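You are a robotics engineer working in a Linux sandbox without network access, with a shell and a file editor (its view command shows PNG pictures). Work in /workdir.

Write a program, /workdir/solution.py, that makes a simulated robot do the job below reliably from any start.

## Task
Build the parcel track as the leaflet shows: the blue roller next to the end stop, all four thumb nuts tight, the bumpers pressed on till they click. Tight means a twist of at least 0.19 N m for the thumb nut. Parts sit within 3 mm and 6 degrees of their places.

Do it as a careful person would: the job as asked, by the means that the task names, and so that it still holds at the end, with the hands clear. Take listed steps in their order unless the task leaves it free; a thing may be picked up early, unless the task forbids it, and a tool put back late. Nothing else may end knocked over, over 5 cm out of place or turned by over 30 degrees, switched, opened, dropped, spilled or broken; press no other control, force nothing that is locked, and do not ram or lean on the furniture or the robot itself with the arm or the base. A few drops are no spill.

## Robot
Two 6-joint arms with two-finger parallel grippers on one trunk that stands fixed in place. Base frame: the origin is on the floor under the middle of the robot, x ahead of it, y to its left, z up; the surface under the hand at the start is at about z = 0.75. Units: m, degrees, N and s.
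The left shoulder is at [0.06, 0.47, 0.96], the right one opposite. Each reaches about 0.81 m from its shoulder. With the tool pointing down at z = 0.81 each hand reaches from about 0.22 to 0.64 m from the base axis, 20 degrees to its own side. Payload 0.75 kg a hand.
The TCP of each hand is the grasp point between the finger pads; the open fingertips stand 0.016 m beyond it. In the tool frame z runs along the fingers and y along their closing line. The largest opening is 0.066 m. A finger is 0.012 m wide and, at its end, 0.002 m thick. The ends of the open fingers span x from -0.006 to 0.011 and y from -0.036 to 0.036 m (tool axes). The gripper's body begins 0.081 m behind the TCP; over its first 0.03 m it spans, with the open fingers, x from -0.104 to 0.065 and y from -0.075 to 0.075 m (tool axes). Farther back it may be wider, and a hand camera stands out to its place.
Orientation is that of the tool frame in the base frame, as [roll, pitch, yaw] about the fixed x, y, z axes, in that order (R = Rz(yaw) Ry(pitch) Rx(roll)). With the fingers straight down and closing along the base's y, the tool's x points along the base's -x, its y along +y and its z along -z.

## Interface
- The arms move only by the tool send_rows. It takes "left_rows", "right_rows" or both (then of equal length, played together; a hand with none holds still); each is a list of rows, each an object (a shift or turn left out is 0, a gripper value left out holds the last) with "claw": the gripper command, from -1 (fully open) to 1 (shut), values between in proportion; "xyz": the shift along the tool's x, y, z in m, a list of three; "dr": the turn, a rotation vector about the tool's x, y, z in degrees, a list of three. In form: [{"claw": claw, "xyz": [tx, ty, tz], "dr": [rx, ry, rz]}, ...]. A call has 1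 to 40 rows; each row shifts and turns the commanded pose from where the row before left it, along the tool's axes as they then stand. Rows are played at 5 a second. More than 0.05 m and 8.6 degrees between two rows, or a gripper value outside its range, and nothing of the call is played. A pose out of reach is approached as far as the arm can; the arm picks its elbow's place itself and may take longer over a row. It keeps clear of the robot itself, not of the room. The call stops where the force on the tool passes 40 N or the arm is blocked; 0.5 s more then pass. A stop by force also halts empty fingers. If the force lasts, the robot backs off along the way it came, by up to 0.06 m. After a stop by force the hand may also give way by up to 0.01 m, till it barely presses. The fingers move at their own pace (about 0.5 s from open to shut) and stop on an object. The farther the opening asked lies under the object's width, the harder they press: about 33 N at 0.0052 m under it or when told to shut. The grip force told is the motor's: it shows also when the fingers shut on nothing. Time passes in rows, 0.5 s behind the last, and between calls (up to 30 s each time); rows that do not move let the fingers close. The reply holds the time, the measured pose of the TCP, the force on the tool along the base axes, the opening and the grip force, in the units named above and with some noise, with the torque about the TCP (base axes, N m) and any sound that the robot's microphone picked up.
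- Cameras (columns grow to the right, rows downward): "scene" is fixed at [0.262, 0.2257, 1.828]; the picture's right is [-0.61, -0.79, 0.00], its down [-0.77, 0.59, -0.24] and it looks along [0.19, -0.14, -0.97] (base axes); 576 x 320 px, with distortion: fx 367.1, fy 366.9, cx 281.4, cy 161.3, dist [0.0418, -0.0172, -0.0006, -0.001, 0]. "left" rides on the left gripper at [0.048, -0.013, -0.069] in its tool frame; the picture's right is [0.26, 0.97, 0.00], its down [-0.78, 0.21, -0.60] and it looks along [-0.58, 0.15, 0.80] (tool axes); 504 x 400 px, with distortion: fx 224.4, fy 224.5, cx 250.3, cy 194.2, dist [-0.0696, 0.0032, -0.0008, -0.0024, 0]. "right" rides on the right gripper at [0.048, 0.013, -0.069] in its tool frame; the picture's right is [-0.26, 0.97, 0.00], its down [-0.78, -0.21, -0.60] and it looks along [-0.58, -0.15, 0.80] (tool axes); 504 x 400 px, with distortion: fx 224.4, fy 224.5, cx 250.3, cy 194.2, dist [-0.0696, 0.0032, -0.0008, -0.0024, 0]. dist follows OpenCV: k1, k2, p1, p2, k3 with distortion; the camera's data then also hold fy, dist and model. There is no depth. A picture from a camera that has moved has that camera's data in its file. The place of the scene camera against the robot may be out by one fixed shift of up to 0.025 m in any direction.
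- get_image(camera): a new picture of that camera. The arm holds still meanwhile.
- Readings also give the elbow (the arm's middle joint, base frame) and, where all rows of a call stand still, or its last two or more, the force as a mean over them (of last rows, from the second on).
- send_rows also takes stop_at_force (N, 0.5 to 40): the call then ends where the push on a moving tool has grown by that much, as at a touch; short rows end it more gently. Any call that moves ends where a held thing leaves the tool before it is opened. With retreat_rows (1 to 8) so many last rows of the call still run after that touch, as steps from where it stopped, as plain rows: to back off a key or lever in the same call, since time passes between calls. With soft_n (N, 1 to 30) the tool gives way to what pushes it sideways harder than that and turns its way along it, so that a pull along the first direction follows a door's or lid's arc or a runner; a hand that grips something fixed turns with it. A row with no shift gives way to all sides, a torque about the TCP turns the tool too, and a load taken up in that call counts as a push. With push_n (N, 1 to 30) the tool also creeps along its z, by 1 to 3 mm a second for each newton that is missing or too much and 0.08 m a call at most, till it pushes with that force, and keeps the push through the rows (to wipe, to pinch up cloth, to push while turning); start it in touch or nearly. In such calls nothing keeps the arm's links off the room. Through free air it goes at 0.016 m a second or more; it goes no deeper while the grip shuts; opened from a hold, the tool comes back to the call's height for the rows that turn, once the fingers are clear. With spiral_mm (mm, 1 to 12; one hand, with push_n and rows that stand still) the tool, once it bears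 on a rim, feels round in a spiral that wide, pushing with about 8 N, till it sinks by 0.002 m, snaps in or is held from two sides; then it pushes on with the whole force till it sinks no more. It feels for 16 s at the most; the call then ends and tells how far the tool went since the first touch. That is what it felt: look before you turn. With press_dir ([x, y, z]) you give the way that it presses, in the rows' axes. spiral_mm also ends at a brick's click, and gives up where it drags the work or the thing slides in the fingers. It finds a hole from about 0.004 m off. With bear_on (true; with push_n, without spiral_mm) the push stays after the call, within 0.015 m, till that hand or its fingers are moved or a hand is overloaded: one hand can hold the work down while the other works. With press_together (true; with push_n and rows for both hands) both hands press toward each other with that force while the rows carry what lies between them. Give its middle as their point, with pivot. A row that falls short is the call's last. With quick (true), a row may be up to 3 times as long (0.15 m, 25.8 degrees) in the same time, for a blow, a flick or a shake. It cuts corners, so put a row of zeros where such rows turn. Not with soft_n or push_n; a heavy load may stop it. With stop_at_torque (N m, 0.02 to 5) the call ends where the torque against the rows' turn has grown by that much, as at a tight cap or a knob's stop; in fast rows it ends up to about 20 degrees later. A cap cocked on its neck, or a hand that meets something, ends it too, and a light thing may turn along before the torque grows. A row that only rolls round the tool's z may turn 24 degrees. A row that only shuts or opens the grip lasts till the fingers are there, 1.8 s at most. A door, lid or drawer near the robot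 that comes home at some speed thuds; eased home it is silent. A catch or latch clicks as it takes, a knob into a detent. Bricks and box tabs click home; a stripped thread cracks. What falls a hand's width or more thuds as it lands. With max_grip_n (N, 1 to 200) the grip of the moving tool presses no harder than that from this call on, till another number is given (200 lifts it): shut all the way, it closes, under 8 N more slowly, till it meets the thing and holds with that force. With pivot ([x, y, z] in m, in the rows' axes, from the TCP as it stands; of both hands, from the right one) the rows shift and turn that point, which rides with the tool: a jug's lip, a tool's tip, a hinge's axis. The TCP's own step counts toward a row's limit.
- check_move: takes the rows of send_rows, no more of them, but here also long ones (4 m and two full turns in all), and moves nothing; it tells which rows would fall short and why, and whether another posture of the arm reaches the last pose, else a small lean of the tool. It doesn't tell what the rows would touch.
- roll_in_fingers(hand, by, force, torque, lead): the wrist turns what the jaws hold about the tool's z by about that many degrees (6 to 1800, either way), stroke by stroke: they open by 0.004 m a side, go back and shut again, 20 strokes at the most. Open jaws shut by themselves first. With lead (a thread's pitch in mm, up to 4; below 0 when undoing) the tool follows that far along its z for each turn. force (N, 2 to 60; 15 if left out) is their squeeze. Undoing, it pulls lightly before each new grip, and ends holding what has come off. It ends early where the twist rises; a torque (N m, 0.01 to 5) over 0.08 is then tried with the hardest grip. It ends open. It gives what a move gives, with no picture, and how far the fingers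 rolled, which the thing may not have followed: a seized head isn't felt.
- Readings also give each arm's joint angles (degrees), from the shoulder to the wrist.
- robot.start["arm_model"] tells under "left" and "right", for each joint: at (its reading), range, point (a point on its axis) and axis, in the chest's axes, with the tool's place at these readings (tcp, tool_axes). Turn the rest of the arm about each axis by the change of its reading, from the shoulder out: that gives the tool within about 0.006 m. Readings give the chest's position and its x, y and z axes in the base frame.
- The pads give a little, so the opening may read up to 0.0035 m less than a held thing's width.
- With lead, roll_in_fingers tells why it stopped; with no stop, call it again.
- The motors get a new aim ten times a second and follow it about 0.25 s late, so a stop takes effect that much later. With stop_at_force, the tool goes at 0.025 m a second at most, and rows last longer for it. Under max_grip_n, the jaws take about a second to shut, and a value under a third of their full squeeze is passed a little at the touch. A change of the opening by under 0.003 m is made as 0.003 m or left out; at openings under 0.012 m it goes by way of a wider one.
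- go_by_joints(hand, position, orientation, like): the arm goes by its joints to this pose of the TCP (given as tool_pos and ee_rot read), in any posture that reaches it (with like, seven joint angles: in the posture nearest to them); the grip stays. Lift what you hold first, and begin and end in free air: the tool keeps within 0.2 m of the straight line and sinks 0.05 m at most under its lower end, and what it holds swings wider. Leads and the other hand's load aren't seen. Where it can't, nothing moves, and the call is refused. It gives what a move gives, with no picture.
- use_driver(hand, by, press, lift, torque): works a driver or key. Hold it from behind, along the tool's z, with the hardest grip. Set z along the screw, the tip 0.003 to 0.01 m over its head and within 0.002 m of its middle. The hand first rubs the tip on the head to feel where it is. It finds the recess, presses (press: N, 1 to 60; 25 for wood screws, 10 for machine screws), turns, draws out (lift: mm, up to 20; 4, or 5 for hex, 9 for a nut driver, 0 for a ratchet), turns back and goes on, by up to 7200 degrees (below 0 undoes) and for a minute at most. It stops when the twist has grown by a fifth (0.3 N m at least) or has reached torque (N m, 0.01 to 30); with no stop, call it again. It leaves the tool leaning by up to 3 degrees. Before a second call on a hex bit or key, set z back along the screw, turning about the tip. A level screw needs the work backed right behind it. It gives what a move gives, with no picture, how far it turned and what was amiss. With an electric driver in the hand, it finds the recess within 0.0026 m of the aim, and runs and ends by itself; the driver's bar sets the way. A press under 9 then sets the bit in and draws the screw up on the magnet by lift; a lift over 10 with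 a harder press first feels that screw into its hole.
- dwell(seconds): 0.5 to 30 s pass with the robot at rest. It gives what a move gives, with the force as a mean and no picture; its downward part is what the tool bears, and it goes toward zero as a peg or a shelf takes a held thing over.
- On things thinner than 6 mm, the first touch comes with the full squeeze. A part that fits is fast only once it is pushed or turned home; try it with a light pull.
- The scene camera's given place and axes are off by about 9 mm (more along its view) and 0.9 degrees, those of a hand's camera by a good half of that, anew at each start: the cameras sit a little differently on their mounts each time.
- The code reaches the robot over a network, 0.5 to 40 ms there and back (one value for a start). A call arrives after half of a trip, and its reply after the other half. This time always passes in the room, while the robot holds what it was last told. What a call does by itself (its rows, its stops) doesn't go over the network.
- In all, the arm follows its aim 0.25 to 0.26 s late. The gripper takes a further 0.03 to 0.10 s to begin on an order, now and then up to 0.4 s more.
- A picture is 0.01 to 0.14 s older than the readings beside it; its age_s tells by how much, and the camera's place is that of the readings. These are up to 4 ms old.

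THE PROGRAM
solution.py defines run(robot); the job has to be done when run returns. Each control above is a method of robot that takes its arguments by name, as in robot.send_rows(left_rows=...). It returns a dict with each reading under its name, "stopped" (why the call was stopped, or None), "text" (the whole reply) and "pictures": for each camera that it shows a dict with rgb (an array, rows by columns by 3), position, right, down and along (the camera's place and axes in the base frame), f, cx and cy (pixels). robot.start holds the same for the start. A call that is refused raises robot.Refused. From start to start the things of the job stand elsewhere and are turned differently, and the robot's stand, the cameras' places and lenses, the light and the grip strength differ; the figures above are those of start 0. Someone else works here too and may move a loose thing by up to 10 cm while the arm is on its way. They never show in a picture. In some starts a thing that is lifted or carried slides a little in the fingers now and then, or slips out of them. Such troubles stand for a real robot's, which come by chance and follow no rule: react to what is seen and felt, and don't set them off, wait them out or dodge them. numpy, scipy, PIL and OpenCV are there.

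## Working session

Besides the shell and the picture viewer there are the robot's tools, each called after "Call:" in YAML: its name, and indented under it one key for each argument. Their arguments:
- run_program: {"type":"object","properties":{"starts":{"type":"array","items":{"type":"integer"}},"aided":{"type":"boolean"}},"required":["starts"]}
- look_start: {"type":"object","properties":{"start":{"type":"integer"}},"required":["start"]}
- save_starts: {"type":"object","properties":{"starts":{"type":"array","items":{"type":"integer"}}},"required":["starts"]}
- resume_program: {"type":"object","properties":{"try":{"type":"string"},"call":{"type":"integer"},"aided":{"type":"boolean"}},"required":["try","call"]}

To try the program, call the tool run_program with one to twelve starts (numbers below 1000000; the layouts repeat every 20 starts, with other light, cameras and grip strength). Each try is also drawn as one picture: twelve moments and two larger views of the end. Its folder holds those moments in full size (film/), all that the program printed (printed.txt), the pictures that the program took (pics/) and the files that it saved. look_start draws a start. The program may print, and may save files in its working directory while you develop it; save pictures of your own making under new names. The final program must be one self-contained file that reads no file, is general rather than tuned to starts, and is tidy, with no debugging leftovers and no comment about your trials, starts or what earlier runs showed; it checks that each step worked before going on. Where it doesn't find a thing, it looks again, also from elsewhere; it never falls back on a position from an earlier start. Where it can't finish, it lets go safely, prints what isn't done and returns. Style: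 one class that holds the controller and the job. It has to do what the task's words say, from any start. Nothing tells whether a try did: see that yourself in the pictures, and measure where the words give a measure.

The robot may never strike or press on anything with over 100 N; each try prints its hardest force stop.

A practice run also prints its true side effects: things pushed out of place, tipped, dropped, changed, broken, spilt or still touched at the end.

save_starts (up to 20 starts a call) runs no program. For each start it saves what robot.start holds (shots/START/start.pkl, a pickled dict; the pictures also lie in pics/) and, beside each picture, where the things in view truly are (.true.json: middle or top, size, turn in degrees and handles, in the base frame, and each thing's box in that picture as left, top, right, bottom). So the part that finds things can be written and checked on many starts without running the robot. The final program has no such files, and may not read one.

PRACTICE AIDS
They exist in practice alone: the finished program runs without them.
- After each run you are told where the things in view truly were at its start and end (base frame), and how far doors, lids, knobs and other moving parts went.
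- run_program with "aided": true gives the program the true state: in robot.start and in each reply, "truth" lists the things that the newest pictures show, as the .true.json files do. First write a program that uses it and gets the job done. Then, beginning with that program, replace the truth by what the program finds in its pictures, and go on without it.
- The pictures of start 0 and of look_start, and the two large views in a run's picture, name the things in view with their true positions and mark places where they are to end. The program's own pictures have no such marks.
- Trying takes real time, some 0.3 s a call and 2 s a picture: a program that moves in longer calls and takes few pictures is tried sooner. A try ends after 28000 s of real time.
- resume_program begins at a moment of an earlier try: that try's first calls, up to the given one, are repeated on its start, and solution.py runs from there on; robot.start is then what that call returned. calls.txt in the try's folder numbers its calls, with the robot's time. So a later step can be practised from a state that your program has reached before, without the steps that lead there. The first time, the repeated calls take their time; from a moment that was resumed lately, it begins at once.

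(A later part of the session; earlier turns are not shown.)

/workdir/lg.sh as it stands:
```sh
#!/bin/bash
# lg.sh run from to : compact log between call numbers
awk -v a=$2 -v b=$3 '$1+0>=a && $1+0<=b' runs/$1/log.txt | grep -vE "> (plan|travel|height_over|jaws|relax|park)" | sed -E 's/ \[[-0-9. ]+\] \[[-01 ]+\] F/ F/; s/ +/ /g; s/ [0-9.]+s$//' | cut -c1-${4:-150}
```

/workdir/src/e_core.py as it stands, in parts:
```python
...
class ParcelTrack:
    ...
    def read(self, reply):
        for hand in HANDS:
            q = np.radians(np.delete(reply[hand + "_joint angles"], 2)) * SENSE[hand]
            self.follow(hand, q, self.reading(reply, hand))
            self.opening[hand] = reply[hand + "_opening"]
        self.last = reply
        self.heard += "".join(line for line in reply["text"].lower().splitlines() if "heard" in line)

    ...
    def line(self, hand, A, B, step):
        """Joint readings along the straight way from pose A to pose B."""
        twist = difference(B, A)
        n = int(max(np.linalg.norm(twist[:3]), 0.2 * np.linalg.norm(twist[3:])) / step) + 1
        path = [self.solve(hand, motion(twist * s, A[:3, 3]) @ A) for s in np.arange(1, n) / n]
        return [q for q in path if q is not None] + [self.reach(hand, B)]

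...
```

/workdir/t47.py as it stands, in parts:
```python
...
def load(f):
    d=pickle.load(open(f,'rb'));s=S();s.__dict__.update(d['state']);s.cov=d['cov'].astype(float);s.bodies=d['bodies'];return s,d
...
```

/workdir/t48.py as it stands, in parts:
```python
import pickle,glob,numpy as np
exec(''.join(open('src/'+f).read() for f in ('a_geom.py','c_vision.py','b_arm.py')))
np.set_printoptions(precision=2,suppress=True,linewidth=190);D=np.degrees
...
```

```bash
cd /workdir && cat > t49.py <<'EOF'
import pickle,glob,numpy as np,cv2
exec(''.join(open('src/'+f).read() for f in ('a_geom.py','c_vision.py','b_arm.py')))
np.set_printoptions(precision=2,suppress=True,linewidth=190);D=np.degrees
ims=[]
for st in (45,48,55,56,50,53,42,44):
    im=np.full((300,380,3),255,np.uint8)
    for y in range(-2,5): cv2.line(im,(0,200-y*45),(380,200-y*45),(200,200,200) if y else (0,0,0))
    for x in range(25,61,5): cv2.line(im,((x-23)*10,0),((x-23)*10,300),(220,220,220))
    for s in pickle.load(open(f'runs/021_start{st}/sends.pkl','rb')):
        a=D(s['aims'][-1][2]);cv2.circle(im,(int((a-23)*10),int(200-45*(D(s['q'][2])-a))),2,(0,0,255) if s['hand']=='left' else (255,0,0),-1)
    cv2.putText(im,str(st),(300,20),0,.6,(0,0,0));ims.append(im)
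cv2.imwrite('v/m.png',np.vstack([np.hstack(ims[:4]),np.hstack(ims[4:])]))
EOF
python3 t49.py
```

```text
(no output)
```

View /workdir/v/m.png

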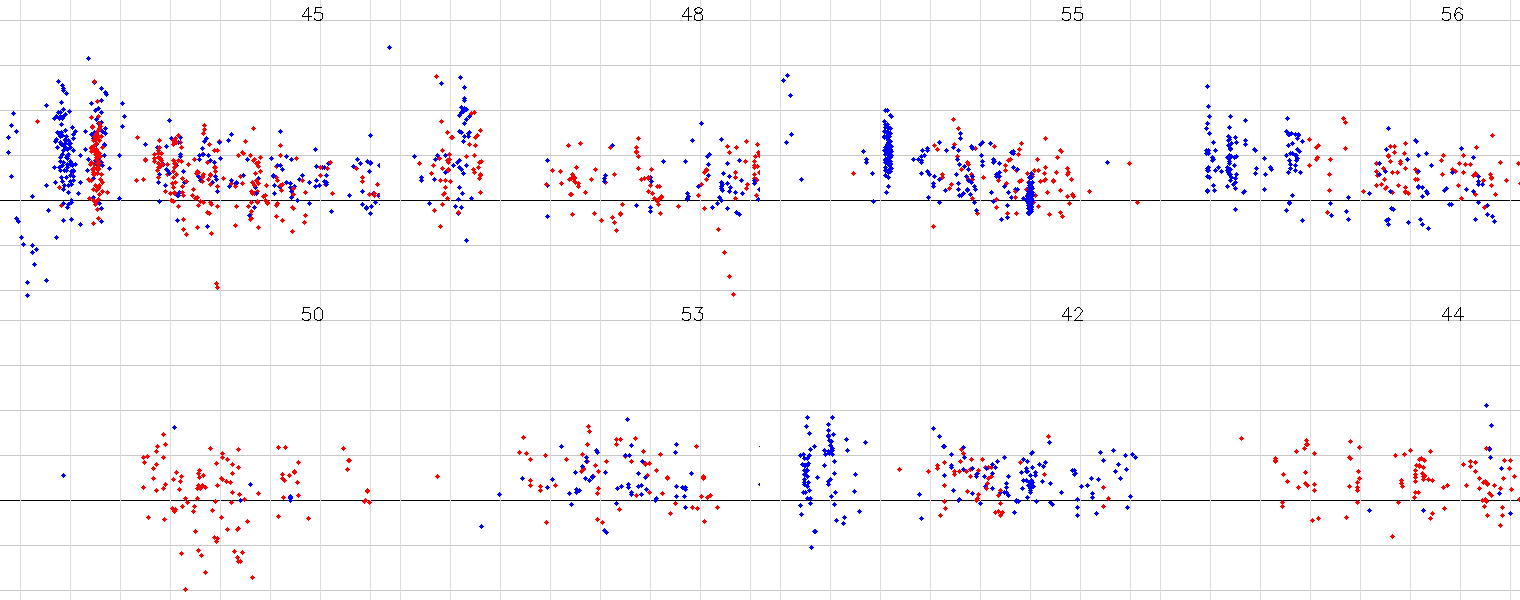

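```bash
cd /workdir && python3 - <<'EOF'
import pickle,glob
prev=None
for f in sorted(glob.glob('runs/021_start42/v*.pkl')):
    d=pickle.load(open(f,'rb'))
    for t in d['truth']:
        if t['name']=='end stop':
            c=(t['centre'],t['yaw'],t['tilt'])
            if c!=prev: print(f[-7:-4],d['eye'],c)
            prev=c
EOF
./lg.sh 021_start42 252 264 130 | cut -c1-130 | grep -v "frame ok"; grep -E "^42[6-9] .* v[0-9]" runs/021_start42/log.txt | cut -c1-110; grep -E "^17[3-5] .* v[0-9]" runs/021_start52/log.txt | cut -c1-110;  grep -E "^36 " runs/021_start47/log.txt | cut -c1-120 | head -30
```

```text
001 left ([0.55, -0.43, 0.789], -90.0, 0)
066 right ([0.612, -0.223, 0.852], -90.0, 0)
067 right ([0.613, -0.223, 0.841], -90.0, 1)
068 right ([0.614, -0.221, 0.83], -89.0, 4)
069 right ([0.618, -0.222, 0.822], -90.0, 10)
085 right ([0.615, -0.222, 0.822], -90.0, 9)
086 right ([0.608, -0.222, 0.822], -90.0, 9)
089 right ([0.608, -0.222, 0.822], -91.0, 9)
090 right ([0.607, -0.225, 0.823], -92.0, 10)
092 right ([0.608, -0.225, 0.823], -92.0, 10)
093 right ([0.614, -0.226, 0.824], -93.0, 11)
094 right ([0.619, -0.227, 0.82], -93.0, 15)
095 right ([0.62, -0.226, 0.82], -93.0, 15)
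097 right ([0.617, -0.277, 0.779], -70.0, 85)
252 513 v066 r stop 1 ok 0.84 86 [-0.1 -0.1 -0.2|0.1 1.3 -0.2] far 0.7 [-5.7 0.7 -2.4]
253 514 drive r 2 [0.6 -0.7 -0.7|-0.1 0.2 0.2] F [16.4, 6.9, -2.4]
254 514 v067 r stop 1 ok 0.87 85 [-0.1 -0.0 -0.0|0.0 0.0 0.0] far 0.2 [-5.5 0.3 -2.1]
255 516 drive r 1 [-0.6 -0.7 -1.0|-0.2 0.2 -0.3] F [15.6, 7.9, -1.8]
256 517 drive r 1 [-0.4 -0.6 -0.7|-0.2 0.2 -0.0] F [8.0, 4.2, -2.9]
257 518 drive r 4 [0.7 1.1 1.1|0.1 -0.6 0.4] F [3.7, 1.8, 5.6]
258 518 v068 r stop 1 ok 0.85 83 [0.1 -0.0 -0.1|-0.0 -0.4 0.0] far 0.5 [-5.6 0.7 -2.9]
258 518 height_over 19.7
259 521 drive r 7 [1.8 0.8 10.7|0.1 -1.0 0.0] F [-2.5, -0.1, 13.8]
259 521 > release right stop 1 frame
260 522 op 0.005 32.8 F [8.0, 3.0, -0.1] [-0.14, 0.11, 0.06] at [ 0.6103 -0.2209 0.8497]
261 523 op 0.017 0.0 F [-5.0, -1.8, -1.9] [0.17, -0.13, 0.01] at [ 0.6096 -0.2214 0.85 ]
262 525 drive r 6 [1.0 0.4 1.9|0.2 -0.2 -0.2] F [2.6, 1.6, -3.5]
262 525 > confirm right stop 1
263 525 v069 r stop 1 ok 0.76 82 [-0.0 -0.1 0.2|0.6 -0.2 -0.6] far 1.4 [-11.3 -0.1 -12.9]
263 525 DONE stop 1 {'centre': [0.618, -0.222, 0.822], 'yaw': -90.0, 'tilt': 10, 'foot_top_z': [0.778, 0.867]}
263 525 CHECKPOINT 08
263 525 STEP 9 guide [0.076 0. 0.007] 0
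263 525 > fit_long guide 1
263 525 > fetch guide 1
263 525 plan 3.6 grasp [-46. 0. 13.] tool z [-0. -0.34 -0.94] q [-44. 61. 47. -19. 59. 47.]
263 525 plan 7.6 grasp [-65. 6. 6.] tool z [ 0.64 0.34 -0.69] q [ 31. 58. 51. -5. 23. -59.]
263 525 plan 3.3 grasp [-46. 0. 13.] tool z [ 0. 0.34 -0.94] q [ 37. 46. 77. 22. 46. -63.]
264 532 drive r 23 [0.1 0.0 -0.0|-0.3 -0.6 0.3] F [5.5, -1.5, 0.9]
264 532 > pick left guide 1
264 532 > seize left guide 1
426 885   v096 r frame ok 0.50 67 [0.4 -0.1 0.4|0.0 -0.0 -0.2] far 0.6   0.2s
426 885   v096 r nut 2 ok 0.90 101 [-0.3 -0.4 0.2|0.1 -0.1 -0.0] far 0.5  [-3.3  1.1  0. ] 0.2s
428 892   v097 r frame ok 0.47 48 [0.6 -0.2 -0.7|0.0 -0.0 -0.1] far 0.7   0.1s
428 892   v097 r nut 1 NO 0.33 30 [0.8 0.7 -0.1|0.1 -0.1 0.0] far 1.1  [-4.1  0.7 -0. ] 0.2s
429 892   v098 r frame ok 0.41 53 [0.1 0.0 0.0|0.0 -0.0 -0.0] far 0.3   0.1s
429 892   v098 r nut 1 NO 0.26 25 [1.0 0.7 -0.0|0.0 -0.0 0.0] far 1.3  [-4.1  0.7 -0. ] 0.2s
174 328   v048 l frame ok 0.44 108 [-0.0 -0.5 0.8|-0.1 0.1 0.1] far 0.6   0.3s
174 328   v048 l steel 5 NO 0.33 72 [11.0 -1.8 -0.6|-0.1 -0.0 -0.9] far 1.7  [ 3.9 -0.1  0. ] 0.3s
175 328   v049 l frame ok 0.41 110 [-0.0 0.0 0.1|-0.0 -0.0 -0.0] far 0.2   0.2s
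175 328   v049 l steel 5 NO 0.39 71 [-0.4 0.1 -0.1|0.0 0.0 -0.5] far 0.3  [ 3.9 -0.1  0. ] 0.3s
36 75 > spot
36 75   v016 s stop 1 ok 0.59 43 [0.2 -0.8 -0.7|0.2 -0.0 1.0] far 0.4  [ 8.5 -1.2  0. ] 0.1s
36 75   v016 s guide 1 ok 0.83 103 [2.0 2.4 -1.5|-0.0 -0.2 0.1] far 0.6  [ 6.1  2.3 -0. ] 0.1s
36 75   v016 s guide 2 ok 0.82 106 [2.6 -0.6 -0.7|0.0 -0.1 -2.8] far 0.8  [ 5.   2.2 -0. ] 0.1s
36 75   v016 s blue 1 ok 0.70 53 [0.6 -3.0 -0.2|-0.0 -0.0 0.2] far 0.4  [ 3.3  0.7 -0. ] 0.1s
36 75   v016 s bumper 1 ok 1.00 25 [0.7 0.6 -0.2|0.0 -0.0 0.0] far 0.1  [ 7.7  1.2 -0. ] 0.1s
36 75   v016 s bumper 2 ok 1.00 25 [-0.4 0.6 -0.3|0.0 -0.0 0.0] far 0.1  [ 6.6  0.7 -0. ] 0.1s
36 75   v016 s nut 1 ok 0.87 34 [-1.7 0.2 -0.1|0.0 -0.0 -0.0] far 0.2  [ 5.3  0.7 -0. ] 0.1s
36 75   v016 s nut 2 ok 0.73 24 [0.6 -0.6 -0.1|0.0 -0.0 0.0] far 0.1  [ 4.9 -0.1 -0. ] 0.1s
36 75   v016 s nut 3 ok 0.88 30 [-0.7 0.2 0.1|-0.0 -0.0 -0.0] far 0.1  [5.2 0.2 0. ] 0.1s
36 75   v016 s nut 4 ok 0.86 31 [-1.7 -0.6 -0.1|0.0 -0.0 -0.0] far 0.3  [ 5.7 -0.1 -0. ] 0.1s
36 75 > plan left steel 1
36 75   plan 0.0 grasp [2. 0. 9.] tool z [-0. -0. -1.] q [-44.  51.  59.   3.  71. -39.]
36 75 > plan left steel 1
36 75   plan 0.1 grasp [1. 0. 9.] tool z [ 0.17  0.   -0.98] q [-50.  53.  55.  11.  66. -48.]
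36 75 > plan left steel 1
36 75   plan 0.4 grasp [1. 0. 9.] tool z [ 0.17 -0.2  -0.96] q [-50.  54.  54.   2.  57. -46.]
36 75 > plan left steel 1
36 75   plan 0.9 grasp [-1.  0.  9.] tool z [ 0.34 -0.26 -0.9 ] q [-55.  56.  52.  12.  48. -58.]
36 75 > plan left steel 1
36 75   plan 1.8 grasp [-13.   0.   9.] tool z [ 0.34 -0.38 -0.86] q [-57.  59.  47.   8.  44. -59.]
36 75 > plan left steel 1
36 75   plan 3.8 grasp [-25.   0.   9.] tool z [ 0.34 -0.5  -0.8 ] q [-59.  65.  39.   5.  40. -61.]
36 75 CHECKPOINT 00
36 75 STEP 1 steel [ 0.    -0.046 -0.008] 0
36 75 > fit_long steel 1
36 75 > fetch steel 1
36 75 > plan left steel 1
36 75 > plan right steel 1
36 75 > plan left steel 1
```

```bash
cd /workdir && ls && wc -l src/* && cat mk.sh && cat src/a_geom.py
```

```text
ba.py
crop.py
dev.py
dev2.py
dev3.py
e1.py
e10.py
e11.py
e12.py
e13.py
e2.py
e3.py
e4.py
e5.py
e6.py
e7.py
e8.py
e9.py
ed.py
fake.py
geo.py
lg.sh
lib0.py
map.npy
mk.sh
mo.py
mont.py
p1.py
p2.py
p3.py
p4.py
p5.py
p6.py
pics
runs
shots
sm.py
solution.py
src
src_bak1
src_bak2
start0
t1.py
t10.py
t11.py
t12.py
t13.py
t14.py
t15.py
t16.py
t17.py
t2.py
t20.py
t21.py
t22.py
t23.py
t24.py
t25.py
t26.py
t27.py
t28.py
t29.py
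t3.py
t30.py
t31.py
t32.py
t33.py
t34.py
t35.py
t36.py
t37.py
t38.py
t39.py
t4.py
t40.py
t41.py
t42.py
t43.py
t44.py
t45.py
t46.py
t47.py
t48.py
t49.py
t5.py
t6.py
t7.py
t8.py
t9.py
v
   80 src/a_geom.py
  102 src/b_arm.py
  342 src/c_vision.py
  116 src/d_parts.py
  411 src/e_core.py
  402 src/f_job.py
  158 src/g_nuts.py
  107 src/g_zflow.py
  100 src/x_dev.py
 1818 total
#!/bin/bash
# mk.sh experiment.py [checkpoint.pkl]
cd /workdir; cat src/a_geom.py src/c_vision.py src/b_arm.py src/d_parts.py src/e_core.py src/f_job.py src/g_*.py src/x_dev.py $1 > solution.py 2>/dev/null
[ -n "$2" ] && python3 -c "
import base64,zlib,pickle,sys
b=open('$2','rb').read();print('\nSTATE=%r'%base64.b64encode(zlib.compress(b)).decode());print('resume at call',pickle.loads(b)['calls'],file=sys.stderr)" >> solution.py
python3 -c "import ast;ast.parse(open('solution.py').read())"
import itertools

import cv2
import numpy as np
from scipy.linalg import block_diag
from scipy.spatial import ConvexHull
from scipy.spatial.transform import Rotation

EX, EY, EZ = np.eye(3)


# ---------------------------------------------------------------- rigid motions

def cheapest(option):
    return option[0]


def unit(v):
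    return np.asarray(v, float) / np.linalg.norm(v)


def turn(axis, degrees):
    return Rotation.from_rotvec(unit(axis) * np.radians(degrees)).as_matrix()


def pose(position=(0, 0, 0), rotation=None):
    T = np.eye(4)
    T[:3, 3] = position
    if rotation is not None:
        T[:3, :3] = rotation
    return T


def inverse(T):
    return pose(-T[:3, :3].T @ T[:3, 3], T[:3, :3].T)


def carry(T, points):
    return np.asarray(points, float) @ T[:3, :3].T + T[:3, 3]


def rotvec(R):
    return Rotation.from_matrix(R).as_rotvec()


def motion(twist, centre=(0, 0, 0)):
    """The motion that turns by twist[3:] (rad) about centre and then shifts by twist[:3]."""
    R = Rotation.from_rotvec(twist[3:]).as_matrix()
    return pose(twist[:3] + np.asarray(centre) - R @ np.asarray(centre), R)


def difference(A, B):
    """The twist about B's origin that takes pose B to pose A."""
    return np.r_[A[:3, 3] - B[:3, 3], rotvec(A[:3, :3] @ B[:3, :3].T)]


def lever(arm):
    """Maps a twist about one point to the same twist about a point that lies arm away."""
    L = np.eye(6)
    L[:3, 3:] = np.cross(np.eye(3), arm).T
    return L


def raised(T, height):
    return pose((0, 0, height)) @ T


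def beside(attempt):
    """Small level shifts that wind outward from no shift at all."""
    return 0.0006 * np.sqrt(attempt) * np.array([np.cos(2.4 * attempt), np.sin(2.4 * attempt)])


def spread(mm, degrees, axes=np.eye(3)):
    """Covariance of a twist from its standard deviations along and about the given axes."""
    C = np.zeros((6, 6))
    C[:3, :3] = axes @ np.diag((np.ones(3) * mm / 1000) ** 2) @ axes.T
    C[3:, 3:] = axes @ np.diag(np.radians(np.ones(3) * degrees) ** 2) @ axes.T
    return C
```

```bash
cd /workdir && cat src/b_arm.py
```

```text
# ---------------------------------------------------------------- arm

HANDS = ("left", "right")
SIDE = {"left": 1, "right": -1}
SENSE = {"left": np.array([-1, 1, 1, -1, 1, -1]), "right": np.ones(6)}
UPPER_ARM, FOREARM, WRIST = np.array([0.05955, 0, 0.3]), 0.3, 0.1998
REACH, STRAIGHTEST = 0.6015, np.radians(25.2)
TRUNK_FRONT, TRUNK_TOP = 0.179, 0.84
DOWN = np.diag([-1.0, 1.0, -1.0])
JOINT_RANGE = np.radians([[-100, -60, 14, -150, 6, -168], [100, 68, 160, 150, 120, 168]])
STIFFNESS = np.array([100, 265, 227, 20, 40, 15.0])
DEAD_ZONE = np.radians([0.03, 0.03, 0.05, 0.1, 0.07, 0.15])


def other(hand):
    return HANDS[hand == HANDS[0]]


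def shoulder(hand):
    return pose((0.06, 0.47 * SIDE[hand], 0.96))


def claw_for(opening):
    return float(np.clip(1 - opening / 0.033, -1, 1))


def about_y(angle):
    c, s = np.cos(angle), np.sin(angle)
    return np.array([[c, 0, s], [0, 1, 0], [-s, 0, c]])


def about_z(angle):
    c, s = np.cos(angle), np.sin(angle)
    return np.array([[c, -s, 0], [s, c, 0], [0, 0, 1]])


def chain(q):
    """The tool's pose from the shoulder, and the twist that each joint gives it."""
    upper = about_z(q[0]) @ about_y(q[1])
    fore = upper @ about_y(q[2]) @ about_z(q[3])
    tool = fore @ about_y(q[4]) @ about_z(q[5])
    elbow = upper @ UPPER_ARM
    wrist = elbow + FOREARM * fore[:, 2]
    tip = wrist + WRIST * tool[:, 2]
    axes = np.array([EZ, upper[:, 1], upper[:, 1], fore[:, 2], fore[:, 1], tool[:, 2]])
    levers = np.array([tip, tip, tip - elbow, tip - wrist, tip - wrist, tip - wrist])
    return pose(tip, tool), np.vstack([np.cross(axes, levers).T, axes.T])


def joints_for(T):
    """Joint angles for a tool pose given from the shoulder, elbow up; None where it is out of reach."""
    w = T[:3, 3] - WRIST * T[:3, 2]
    upper, crook = np.linalg.norm(UPPER_ARM), np.arctan2(UPPER_ARM[0], UPPER_ARM[2])
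    cosine = (w @ w - upper ** 2 - FOREARM ** 2) / (2 * upper * FOREARM)
    if w @ w > REACH ** 2 or cosine < -1:
        return None
    bend = np.arccos(cosine)
    waist = np.arctan2(w[1], w[0])
    lift = np.arctan2(np.hypot(w[0], w[1]), w[2]) - np.arctan2(FOREARM * np.sin(bend), upper + FOREARM * cosine)
    M = (about_z(waist) @ about_y(lift + bend)).T @ T[:3, :3]
    return np.array([waist, lift - crook, bend + crook, np.arctan2(M[1, 2], M[0, 2]),
                     np.arccos(np.clip(M[2, 2], -1, 1)), np.arctan2(M[2, 1], -M[2, 0])])


def friction_band(q):
    """How far each joint rests from its command after it has risen (first row) and fallen (second row)."""
    load = -chain(q)[1][2]
    return np.radians([(-0.11, -0.4, -0.3, -0.15, -0.13, -0.12) + load * (0, 1.45, 1.5, 4.5, 1.5, 0),
                       (0.14, 0.15, 0.0, 0.08, 0.12, 0.1) + load * (0, 3.5, 2.6, 4.5, 1.5, 0)])


def finger(side, opening):
    """One finger in the tool's frame; only the sharp outline near its tip counts as edges."""
    def placed(mm):
        return np.array(mm, float) / 1000 * (1, side, 1) + (0, side * opening / 2, 0)

    heel, toe, back = (-2.2, 0, 16), (7.1, 0, 16), (7.1, 3.1, 16)
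    wedge = polyhedron(placed([heel, toe, back, (-2.2, 2, 16), (-25.5, 6.35, -50), (-25.5, 18, -50),
                               (15.65, 20.3, -25), (15.65, 5, -25), (12, 7, -50), (12, 24, -50)]), "robot", edges=False)
    lines = [placed(line) for line in ((heel, (-16.2, 3.8, -23.6)), (heel, toe), (back, (13.9, 16.9, -16.8)))]
    wedge["points"] = np.vstack([np.linspace(a, b, n)[1:-1] for (a, b), n in zip(lines, (42, 14, 42))])
    wedge["tangents"] = np.vstack([[unit(b - a)] * n for (a, b), n in zip(lines, (40, 12, 40))])
    section = ((15.65, -25), (21.5, -42), (24, -50), (21, -58), (12, -85), (-24, -85), (-28, -58), (-25.5, -50))
    root = polyhedron(placed([(x, y, z) for x, z in section for y in (2 - z / 11, 20.3 if z > -30 else 27)]),
                      "robot", edges=False)
    return [wedge, root]


def palm(hand):
    """Finger rail, motor housing, the block on its back, and the hand camera on its bracket, in the tool's frame."""
    y = -13 * SIDE[hand]
    spans = [((-32, 28), (-75, 75), (-115, -81)), ((-36, 32), (-40, 40), (-200, -115)),
             ((-104, -36), (-27, 27), (-135, -81)), ((26, 52), (y - 6, y + 6), (-94, -78))]
    R = turn(EZ, -15 * SIDE[hand]) @ turn(EY, -37)
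    camera = (48, y, -69) + np.array(list(itertools.product((-9, 9), (-9, 9), (-18, -0.5)))) @ R.T
    return ([box(*(np.array(span) / 1000), "robot", edges=False) for span in spans]
            + [polyhedron(camera / 1000, "robot", edges=False)])


FINGER_SKIN, PALM_SKIN = skin(finger(1, 0), 0.0035), {hand: skin(palm(hand), 0.008) for hand in HANDS}
```

```bash
cd /workdir && cat src/c_vision.py
```

```text
# ---------------------------------------------------------------- shapes

def polyhedron(corners, paint, edges=True, step=0.003):
    """A convex solid: its planes, and points with directions along its edges."""
    corners = np.asarray(corners, float)
    planes = np.unique(np.round(ConvexHull(corners).equations, 7) + 0.0, axis=0)
    on = np.abs(corners @ planes[:, :3].T + planes[:, 3]) < 1e-6
    points, tangents = [np.zeros((0, 3))], [np.zeros((0, 3))]
    for i, j in itertools.combinations(range(len(corners)), 2):
        if edges and (on[i] & on[j]).sum() >= 2:
            span = corners[j] - corners[i]
            n = max(1, round(np.linalg.norm(span) / step))
            points.append(corners[i] + np.outer((np.arange(n) + 0.5) / n, span))
            tangents.append(np.tile(unit(span), (n, 1)))
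    return dict(planes=planes, tube=None, paint=paint, points=np.vstack(points), tangents=np.vstack(tangents),
                hull=corners)


def box(xs, ys, zs, paint, **options):
    return polyhedron(list(itertools.product(xs, ys, zs)), paint, **options)


def cylinder(a, b, radius, paint, rims=(0, 1), sides=True, step=0.003):
    """A round solid from a to b. Its side outline depends on the view and is made in outline()."""
    a, b = np.asarray(a, float), np.asarray(b, float)
    axis = unit(b - a)
    u = unit(np.cross(axis, EX if abs(axis[0]) < 0.9 else EY))
    angles = np.linspace(0, 2 * np.pi, max(14, round(2 * np.pi * radius / step)), endpoint=False)
    ring = np.outer(np.cos(angles), u) + np.outer(np.sin(angles), np.cross(axis, u))
    n = max(2, round(np.linalg.norm(b - a) / step)) if sides else 0
    return dict(planes=np.array([np.r_[-axis, axis @ a], np.r_[axis, -axis @ b]]), tube=(a, axis, radius),
                paint=paint, spine=a + np.outer((np.arange(n) + 0.5) / max(n, 1), b - a),
                points=np.vstack([np.zeros((0, 3))] + [(a, b)[k] + radius * ring for k in rims]),
                tangents=np.vstack([np.zeros((0, 3))] + [np.cross(axis, ring) for _ in rims]),
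                hull=np.vstack([a + 1.03 * radius * ring, b + 1.03 * radius * ring]))


def skin(solids, step):
    """Points all over the surfaces of some solids."""
    points = []
    for s in solids:
        for a, b, c in s["hull"][ConvexHull(s["hull"]).simplices]:
            n = int(max(np.linalg.norm(b - a), np.linalg.norm(c - a)) / step) + 2
            u, v = (w.reshape(-1, 1) for w in np.meshgrid(*[np.linspace(0, 1, n)] * 2))
            points.append(a + u * (b - a + v * (c - b)))
    points = np.vstack(points)
    points = points[np.unique(np.round(points / step), axis=0, return_index=True)[1]]
    return np.vstack([points] + [s["hull"] for s in solids])


def gap(solids, points):
    """Roughly the least distance from any of the points to some flat-faced solids."""
    return min((points @ s["planes"][:, :3].T + s["planes"][:, 3]).max(1).min() for s in solids)


def outline(solids, eye):
    """Points and directions of all edges that may show from eye (in the solids' own frame)."""
    points, tangents = [s["points"] for s in solids], [s["tangents"] for s in solids]
    for s in solids:
        if s["tube"] is not None and len(s["spine"]):
            a, axis, radius = s["tube"]
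            out = eye - a - axis * ((eye - a) @ axis)
            cosine = min(1.0, radius / np.linalg.norm(out))
            for side in (-1, 1):
                offset = cosine * unit(out) + side * np.sqrt(1 - cosine ** 2) * np.cross(axis, unit(out))
                points.append(s["spine"] + radius * offset)
                tangents.append(np.tile(axis, (len(s["spine"]), 1)))
    return np.vstack(points), np.vstack(tangents)


def cast(things, eye, rays):
    """Distance, expected colour and shininess of what each ray meets first among things = [(solids, pose)]."""
    depth, shiny = np.full(len(rays), np.inf), np.zeros(len(rays), bool)
    colour = np.full((len(rays), 3), np.nan)
    for solids, T in things:
        o, v = carry(inverse(T), eye), rays @ T[:3, :3]
        for s in solids:
            slope, gap = v @ s["planes"][:, :3].T, s["planes"][:, :3] @ o + s["planes"][:, 3]
            t = -gap / np.where(np.abs(slope) < 1e-12, 1e-12, slope)
            entries = np.where(slope <= -1e-12, t, -np.inf)
            near, far = entries.max(1), np.where(slope > -1e-12, t, np.inf).min(1)
            side = np.zeros(len(rays), bool)
            if s["tube"] is not None:
                a, axis, radius = s["tube"]
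                w, f = o - a - axis * ((o - a) @ axis), v - np.outer(v @ axis, axis)
                A, B = (f * f).sum(1) + 1e-12, f @ w
                root = B * B - A * (w @ w - radius ** 2)
                first = (-B - np.sqrt(np.abs(root))) / A
                side = first > near
                near = np.maximum(near, first)
                far = np.where(root > 0, np.minimum(far, (-B + np.sqrt(np.abs(root))) / A), -np.inf)
            hit = np.flatnonzero((near < far) & (near > 0) & (near < depth))
            if not len(hit):
                continue
            normal = s["planes"][entries[hit].argmax(1), :3]
            if s["tube"] is not None:
                normal = np.where(side[hit, None], (w + f[hit] * near[hit, None]) / radius, normal)
            top, flank = np.array(PAINT[s["paint"]], float)
            depth[hit], shiny[hit] = near[hit], s["paint"] == "chrome"
            colour[hit] = flank + np.maximum(normal @ T[2, :3], 0)[:, None] ** 2 * (top - flank)
            if s["paint"] == "chrome":
                colour[hit] += 230 * ((normal * f[hit]).sum(1) / np.sqrt(A[hit]))[:, None] ** 12
    return depth, colour, shiny


# ---------------------------------------------------------------- pictures

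def make_view(picture):
    """A picture with its lens, its given pose and its brightness-normalised colour gradients."""
    u, _, v = np.linalg.svd(np.array([picture["right"], picture["down"], picture["along"]], float).T)
    rgb = np.asarray(picture["rgb"], np.float32)
    light = cv2.GaussianBlur(rgb.mean(2), (0, 0), 3.0)[..., None] + 0.12 * rgb.mean()
    fine, coarse = ([cv2.Sobel(cv2.GaussianBlur(rgb, (0, 0), blur), cv2.CV_32F, *d, ksize=3, scale=gain / 8) / light
                     for d in ((1, 0), (0, 1))] for blur, gain in ((0.8, 1), (3.0, 1.5)))
    return dict(rgb=rgb, fine=fine, coarse=coarse, given=pose(picture["position"], u @ v),
                focal=np.array([picture["f"], picture.get("fy", picture["f"])], float),
                centre=np.array([picture["cx"], picture["cy"]], float),
                dist=np.array(picture.get("dist", [0] * 5), float))


def project(view, Q):
    """Pixels of points given in the camera's frame; points far outside the view land far outside the picture."""
    k1, k2, p1, p2, k3 = view["dist"].tolist()
    z = np.maximum(Q[..., 2], 1e-4)
    x, y = Q[..., 0] / z, Q[..., 1] / z
    r2 = np.minimum(x * x + y * y, 2.6)
    k = 1 + r2 * (k1 + r2 * (k2 + r2 * k3))
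    bent = np.stack([x * k + 2 * p1 * x * y + p2 * (r2 + 2 * x * x),
                     y * k + p1 * (r2 + 2 * y * y) + 2 * p2 * x * y], -1)
    return bent * view["focal"] + view["centre"]


def sight(view, pixels):
    """Unit rays in the camera's frame through the given pixels."""
    pixels = np.asarray(pixels, float)
    Q = np.concatenate([(pixels - view["centre"]) / view["focal"], np.ones(pixels.shape[:-1] + (1,))], -1)
    for _ in range(12):
        Q[..., :2] += (pixels - project(view, Q)) / view["focal"]
    return Q / np.linalg.norm(Q, axis=-1, keepdims=True)


def sample(image, pixels):
    pixels = np.clip(pixels, -9, 2000).astype(np.float32)
    return cv2.remap(image, pixels[..., 0], pixels[..., 1], cv2.INTER_LINEAR)


def within(view, pixels, margin=3):
    size = np.array(view["rgb"].shape[1::-1])
    return ((pixels > margin) & (pixels < size - 1 - margin)).all(-1)


def expected_edges(view, camera, targets, others, limit=700):
    """Edge points of the targets that should show, with their normals in the picture and their colour steps."""
    eye, to_camera = camera[:3, 3], inverse(camera)
    found = [(outline(solids, carry(inverse(T), eye)), T) for solids, T in targets]
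    P = np.vstack([carry(T, o[0]) for o, T in found])
    along = np.vstack([o[1] @ T[:3, :3].T for o, T in found])
    uv = project(view, carry(to_camera, P))
    tangent = project(view, carry(to_camera, P + 1e-4 * along)) - uv
    length = np.linalg.norm(tangent, axis=1)
    distance = np.linalg.norm(P - eye, axis=1)
    keep = within(view, uv) & (length * distance > 0.2e-4 * view["focal"][0])
    if "blind" in view:
        keep &= sample(view["blind"], uv[None])[0] == 0 if len(uv) else keep
    P, uv, distance = P[keep], uv[keep], distance[keep]
    normal = tangent[keep] @ [[0, 1], [-1, 0]] / length[keep, None]
    keep = cast(targets + others, eye, (P - eye) / distance[:, None])[0] > distance - 0.0008
    P, uv, normal = P[keep], uv[keep], normal[keep]
    rays = sight(view, np.vstack([uv + 1.2 * normal, uv - 1.2 * normal])) @ camera[:3, :3].T
    _, colour, shiny = cast(targets + others, eye, rays)
    (ahead, behind), either = np.split(colour, 2), np.logical_xor(*np.split(shiny, 2))
    step = (ahead - behind) / (0.5 * (ahead + behind).mean(1, keepdims=True) + 12)
    either &= ~(np.linalg.norm(step, axis=1) > 1.0)
    step[either] = 0.3
    size = np.nan_to_num(np.linalg.norm(step, axis=1))
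    keep = np.flatnonzero((size > 0.3) & ~np.logical_and(*np.split(shiny, 2)))
    cells = np.c_[np.round(uv[keep] / 2.5), np.round(normal[keep] * 1.4)]
    keep = keep[np.sort(np.unique(cells, axis=0, return_index=True)[1])]
    keep = keep[np.linspace(0, len(keep) - 1, min(limit, len(keep))).astype(int)]
    return dict(P=P[keep], normal=normal[keep], step=step[keep] / size[keep, None], either=either[keep])


def response(view, edges, pixels, scale="fine"):
    """How strongly each edge's colour step shows at pixels (edges by candidates by 2)."""
    du, dv = (np.einsum("nkc,nc->nk", sample(g, pixels), edges["step"]) for g in view[scale])
    value = du * edges["normal"][:, :1] + dv * edges["normal"][:, 1:]
    value = np.where(edges["either"][:, None], 0.8 * np.abs(value), value)
    skew = np.abs(dv * edges["normal"][:, :1] - du * edges["normal"][:, 1:])
    if "blind" in view:
        value = value * (sample(view["blind"], pixels) == 0)
    return value, skew


def pixel_jacobian(view, camera, P, centre):
    to_camera = inverse(camera)
    uv = project(view, carry(to_camera, P))
    moves = [np.tile(e, (len(P), 1)) for e in np.eye(3)] + [np.cross(e, P - centre) for e in np.eye(3)]
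    return uv, np.stack([(project(view, carry(to_camera, P + 1e-5 * m)) - uv) / 1e-5 for m in moves], -1)


def align(view, camera, targets, others, centre, prior, tries=1500):
    """Move the targets as one body about centre till their edges lie on those of the picture.

    Returns the twist, the information that the picture gives on it, the share of the expected edges
    that were found, and their number."""
    rng = np.random.default_rng(0)
    values, vectors = np.linalg.eigh(prior)
    root = vectors * np.sqrt(np.maximum(values, 0))
    nothing = dict(twist=np.zeros(6), information=np.zeros((6, 6)), share=0.0, count=0)

    def linear(edges, z):
        twist = root @ z
        return pixel_jacobian(view, camera, carry(motion(twist, centre), edges["P"]), centre + twist[:3])

    def edges_at(z):
        """The edges to expect; those that alone pin down some direction count for more."""
        M = motion(root @ z, centre)
        edges = expected_edges(view, camera, [(s, M @ T) for s, T in targets], others)
        edges["P"] = carry(inverse(M), edges["P"])
        J = np.einsum("nd,ndk->nk", edges["normal"], linear(edges, z)[1]) @ root
        leverage = (J @ np.linalg.inv(J.T @ J + 0.25 * len(J) * np.eye(6) + 1e-9 * np.eye(6)) * J).sum(1)
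        edges["worth"] = 0.4 + 0.6 * np.minimum(leverage * len(J) / (leverage.sum() + 1e-9), 4)
        return edges

    def refine(edges, z, windows):
        for window in windows:
            uv, J = linear(edges, z)
            J = np.einsum("nd,ndk->nk", edges["normal"], J) @ root
            offsets = np.arange(-window - 1, window + 1.01, 0.5)
            value, skew = response(view, edges, uv[:, None] + offsets[None, :, None] * edges["normal"][:, None])
            before, middle, after = value[:, :-2], value[:, 1:-1], value[:, 2:]
            peak = (middle >= before) & (middle > after) & (middle > 0.025 + 1.2 * skew[:, 1:-1])
            merit = peak * np.sqrt(np.clip(middle, 0, 0.3)) * np.exp(-0.5 * (offsets[1:-1] / (0.7 * window)) ** 2)
            rows, k = np.arange(len(uv)), merit.argmax(1)
            a, b, c = before[rows, k], middle[rows, k], after[rows, k]
            miss = offsets[k + 1] + 0.25 * np.clip((a - c) / np.minimum(a - 2 * b + c, -1e-9), -1, 1)
            trust = (merit[rows, k] > 0) * np.clip(b / 0.1, 0, 1)
            dz = np.zeros(6)
            for _ in range(4):
                left = miss - J @ dz
                weight = trust / (1 + (left / (0.25 * window)) ** 2) ** 2
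                H = (J.T * weight) @ J / (0.4 * window) ** 2
                dz = np.linalg.solve(H + np.eye(6), (J.T * weight) @ miss / (0.4 * window) ** 2 - z)
            z = z + dz
        return z, weight, (trust > 0) & (np.abs(miss - J @ dz) < 1.0)

    edges = edges_at(np.zeros(6))
    if len(edges["P"]) < 8:
        return nothing
    few = {k: v[::1 + len(v) // 260] for k, v in edges.items()}
    J = linear(few, np.zeros(6))[1] @ root
    wander = np.sqrt((J ** 2).sum((1, 2)).mean())
    guesses = [np.zeros(6)]
    if wander > 1.5:
        Q = carry(inverse(camera), few["P"]).astype(np.float32)
        moves = (np.array([lever(arm)[:3] for arm in few["P"] - centre]) @ root).astype(np.float32)
        moves = np.einsum("dc,ndk->nkc", camera[:3, :3].astype(np.float32), moves)
        pool = np.vstack([np.zeros(6), 1.3 * rng.standard_normal((tries, 6))])
        for reach, narrowing in ((1, 0.35), (0.35, 0.18), (0.18, 0.08), (0.08, 0.04), (0, None)):
            if narrowing and reach * wander < 1:
                continue
            value, skew = response(view, few, project(view, Q[:, None] + pool.astype(np.float32) @ moves),
                                   "coarse" if reach * wander > 4 else "fine")
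            score = few["worth"] @ np.clip(value - 0.7 * skew, -0.02, 0.1) / 0.1 - (pool ** 2).sum(1)
            best = pool[np.argsort(-score)[:40]]
            if narrowing:
                pool = np.vstack([best, np.repeat(best, tries // 40, 0)
                                  + narrowing * rng.standard_normal((tries // 40 * 40, 6))])
        for z in best:
            if len(guesses) < 6 and all(np.sqrt(((J @ (z - g)) ** 2).sum(1).mean()) > 2 for g in guesses):
                guesses.append(z)
    fits = [refine(few, z, (5, 4, 3, 2.5, 2)) for z in guesses]
    z = max(fits, key=lambda f: f[1] @ few["worth"] - 0.5 * f[0] @ f[0])[0]
    for windows in ((3, 2.5, 2), (2, 2, 2)):
        edges = edges_at(z)
        if len(edges["P"]) < 8:
            return nothing
        z, weight, good = refine(edges, z, windows)
    uv, J = linear(edges, z)
    J = np.einsum("nd,ndk->nk", edges["normal"], J)
    information = (J.T * weight) @ J / (0.4 ** 2 * (1 + weight.sum() / 25))
    return dict(twist=root @ z, information=information, share=float(np.average(good, weights=edges["worth"])),
                count=int(good.sum()), pixels=uv, good=good, far=float(np.linalg.norm(z)))


def tone(colours):
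    """Colours as logarithmic brightness and two weightier hue differences."""
    r, g, b = np.moveaxis(np.log(np.asarray(colours, np.float32) + 8), -1, 0)
    return np.stack([(r + g + b) / 3, 1.6 * (r - g), 1.2 * (g - b)], -1).astype(np.float32)


def search(view, camera, solids, height, region, yaws, hidden=None, cell=0.002):
    """Look for a thing that lies on the mat, by comparing the picture's ground plan with rendered templates.

    region is ((x from, x to), (y from, y to)). Returns the grid's points with the best score and yaw at each."""
    radius = max(np.linalg.norm(s["hull"], axis=1).max() for s in solids) + 0.012
    xs, ys = (np.arange(a - radius, b + radius, cell) for a, b in region)
    grid = np.stack(np.meshgrid(xs, ys, [height], indexing="ij"), -1)[:, :, 0]
    pixels = project(view, carry(inverse(camera), grid))
    seen = within(view, pixels)
    if hidden is not None:
        seen &= sample(hidden, pixels) == 0

    def contrast(colours):
        ground = cv2.medianBlur(np.clip(colours, 0, 255).astype(np.uint8), 2 * round(0.05 / cell) + 1)
        return tone(colours) - tone(ground)

    plan = contrast(sample(view["rgb"], pixels)) * seen[..., None]
    power = (plan ** 2).sum(-1)
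    middle = np.r_[np.mean(region, axis=1), height]
    steps = np.arange(-round(radius / cell), round(radius / cell) + 1) * cell
    patch = np.stack(np.meshgrid(steps, steps, [0], indexing="ij"), -1)[:, :, 0]
    rays = (patch + middle - camera[:3, 3]).reshape(-1, 3)
    rays /= np.linalg.norm(rays, axis=1, keepdims=True)
    blur = max(0.6, 0.7 * np.linalg.norm(middle - camera[:3, 3]) / view["focal"][0] / cell)
    best, angle = np.zeros(seen.shape), np.zeros(seen.shape)

    def slide(image, kernel):
        return cv2.filter2D(image, -1, np.ascontiguousarray(kernel, np.float32), borderType=cv2.BORDER_CONSTANT)

    for yaw in yaws:
        colour = cast([(solids, pose(middle, turn(EZ, yaw)))], camera[:3, 3], rays)[1].reshape(patch.shape)
        body = ~np.isnan(colour[..., 0])
        colour[~body] = PAINT["mat"][0]
        template = cv2.GaussianBlur(colour, (0, 0), blur)
        template = contrast(template) if body.sum() * cell ** 2 > 0.02 else tone(template) - tone(PAINT["mat"][0])
        window = cv2.dilate(body.astype(np.float32), disc(round(0.007 / cell)))
        match = sum(slide(np.ascontiguousarray(plan[..., c]), template[..., c] * window) for c in range(3))
        score = 2 * match / (slide(power, window) + ((template ** 2).sum(-1) * window).sum())
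        angle[score > best] = yaw
        best = np.maximum(best, score)
    inside = np.all([(grid[..., k] >= a) & (grid[..., k] <= b) for k, (a, b) in enumerate(region)], axis=0)
    peaks = inside & (best > 0.25) & (best >= cv2.dilate(best, disc(3)))
    order = np.argsort(-best[peaks])[:60]
    return [(score, pose(point, turn(EZ, yaw)))
            for score, point, yaw in zip(best[peaks][order], grid[peaks][order], angle[peaks][order])]


def disc(radius):
    return cv2.getStructuringElement(cv2.MORPH_ELLIPSE, (2 * radius + 1, 2 * radius + 1))
```

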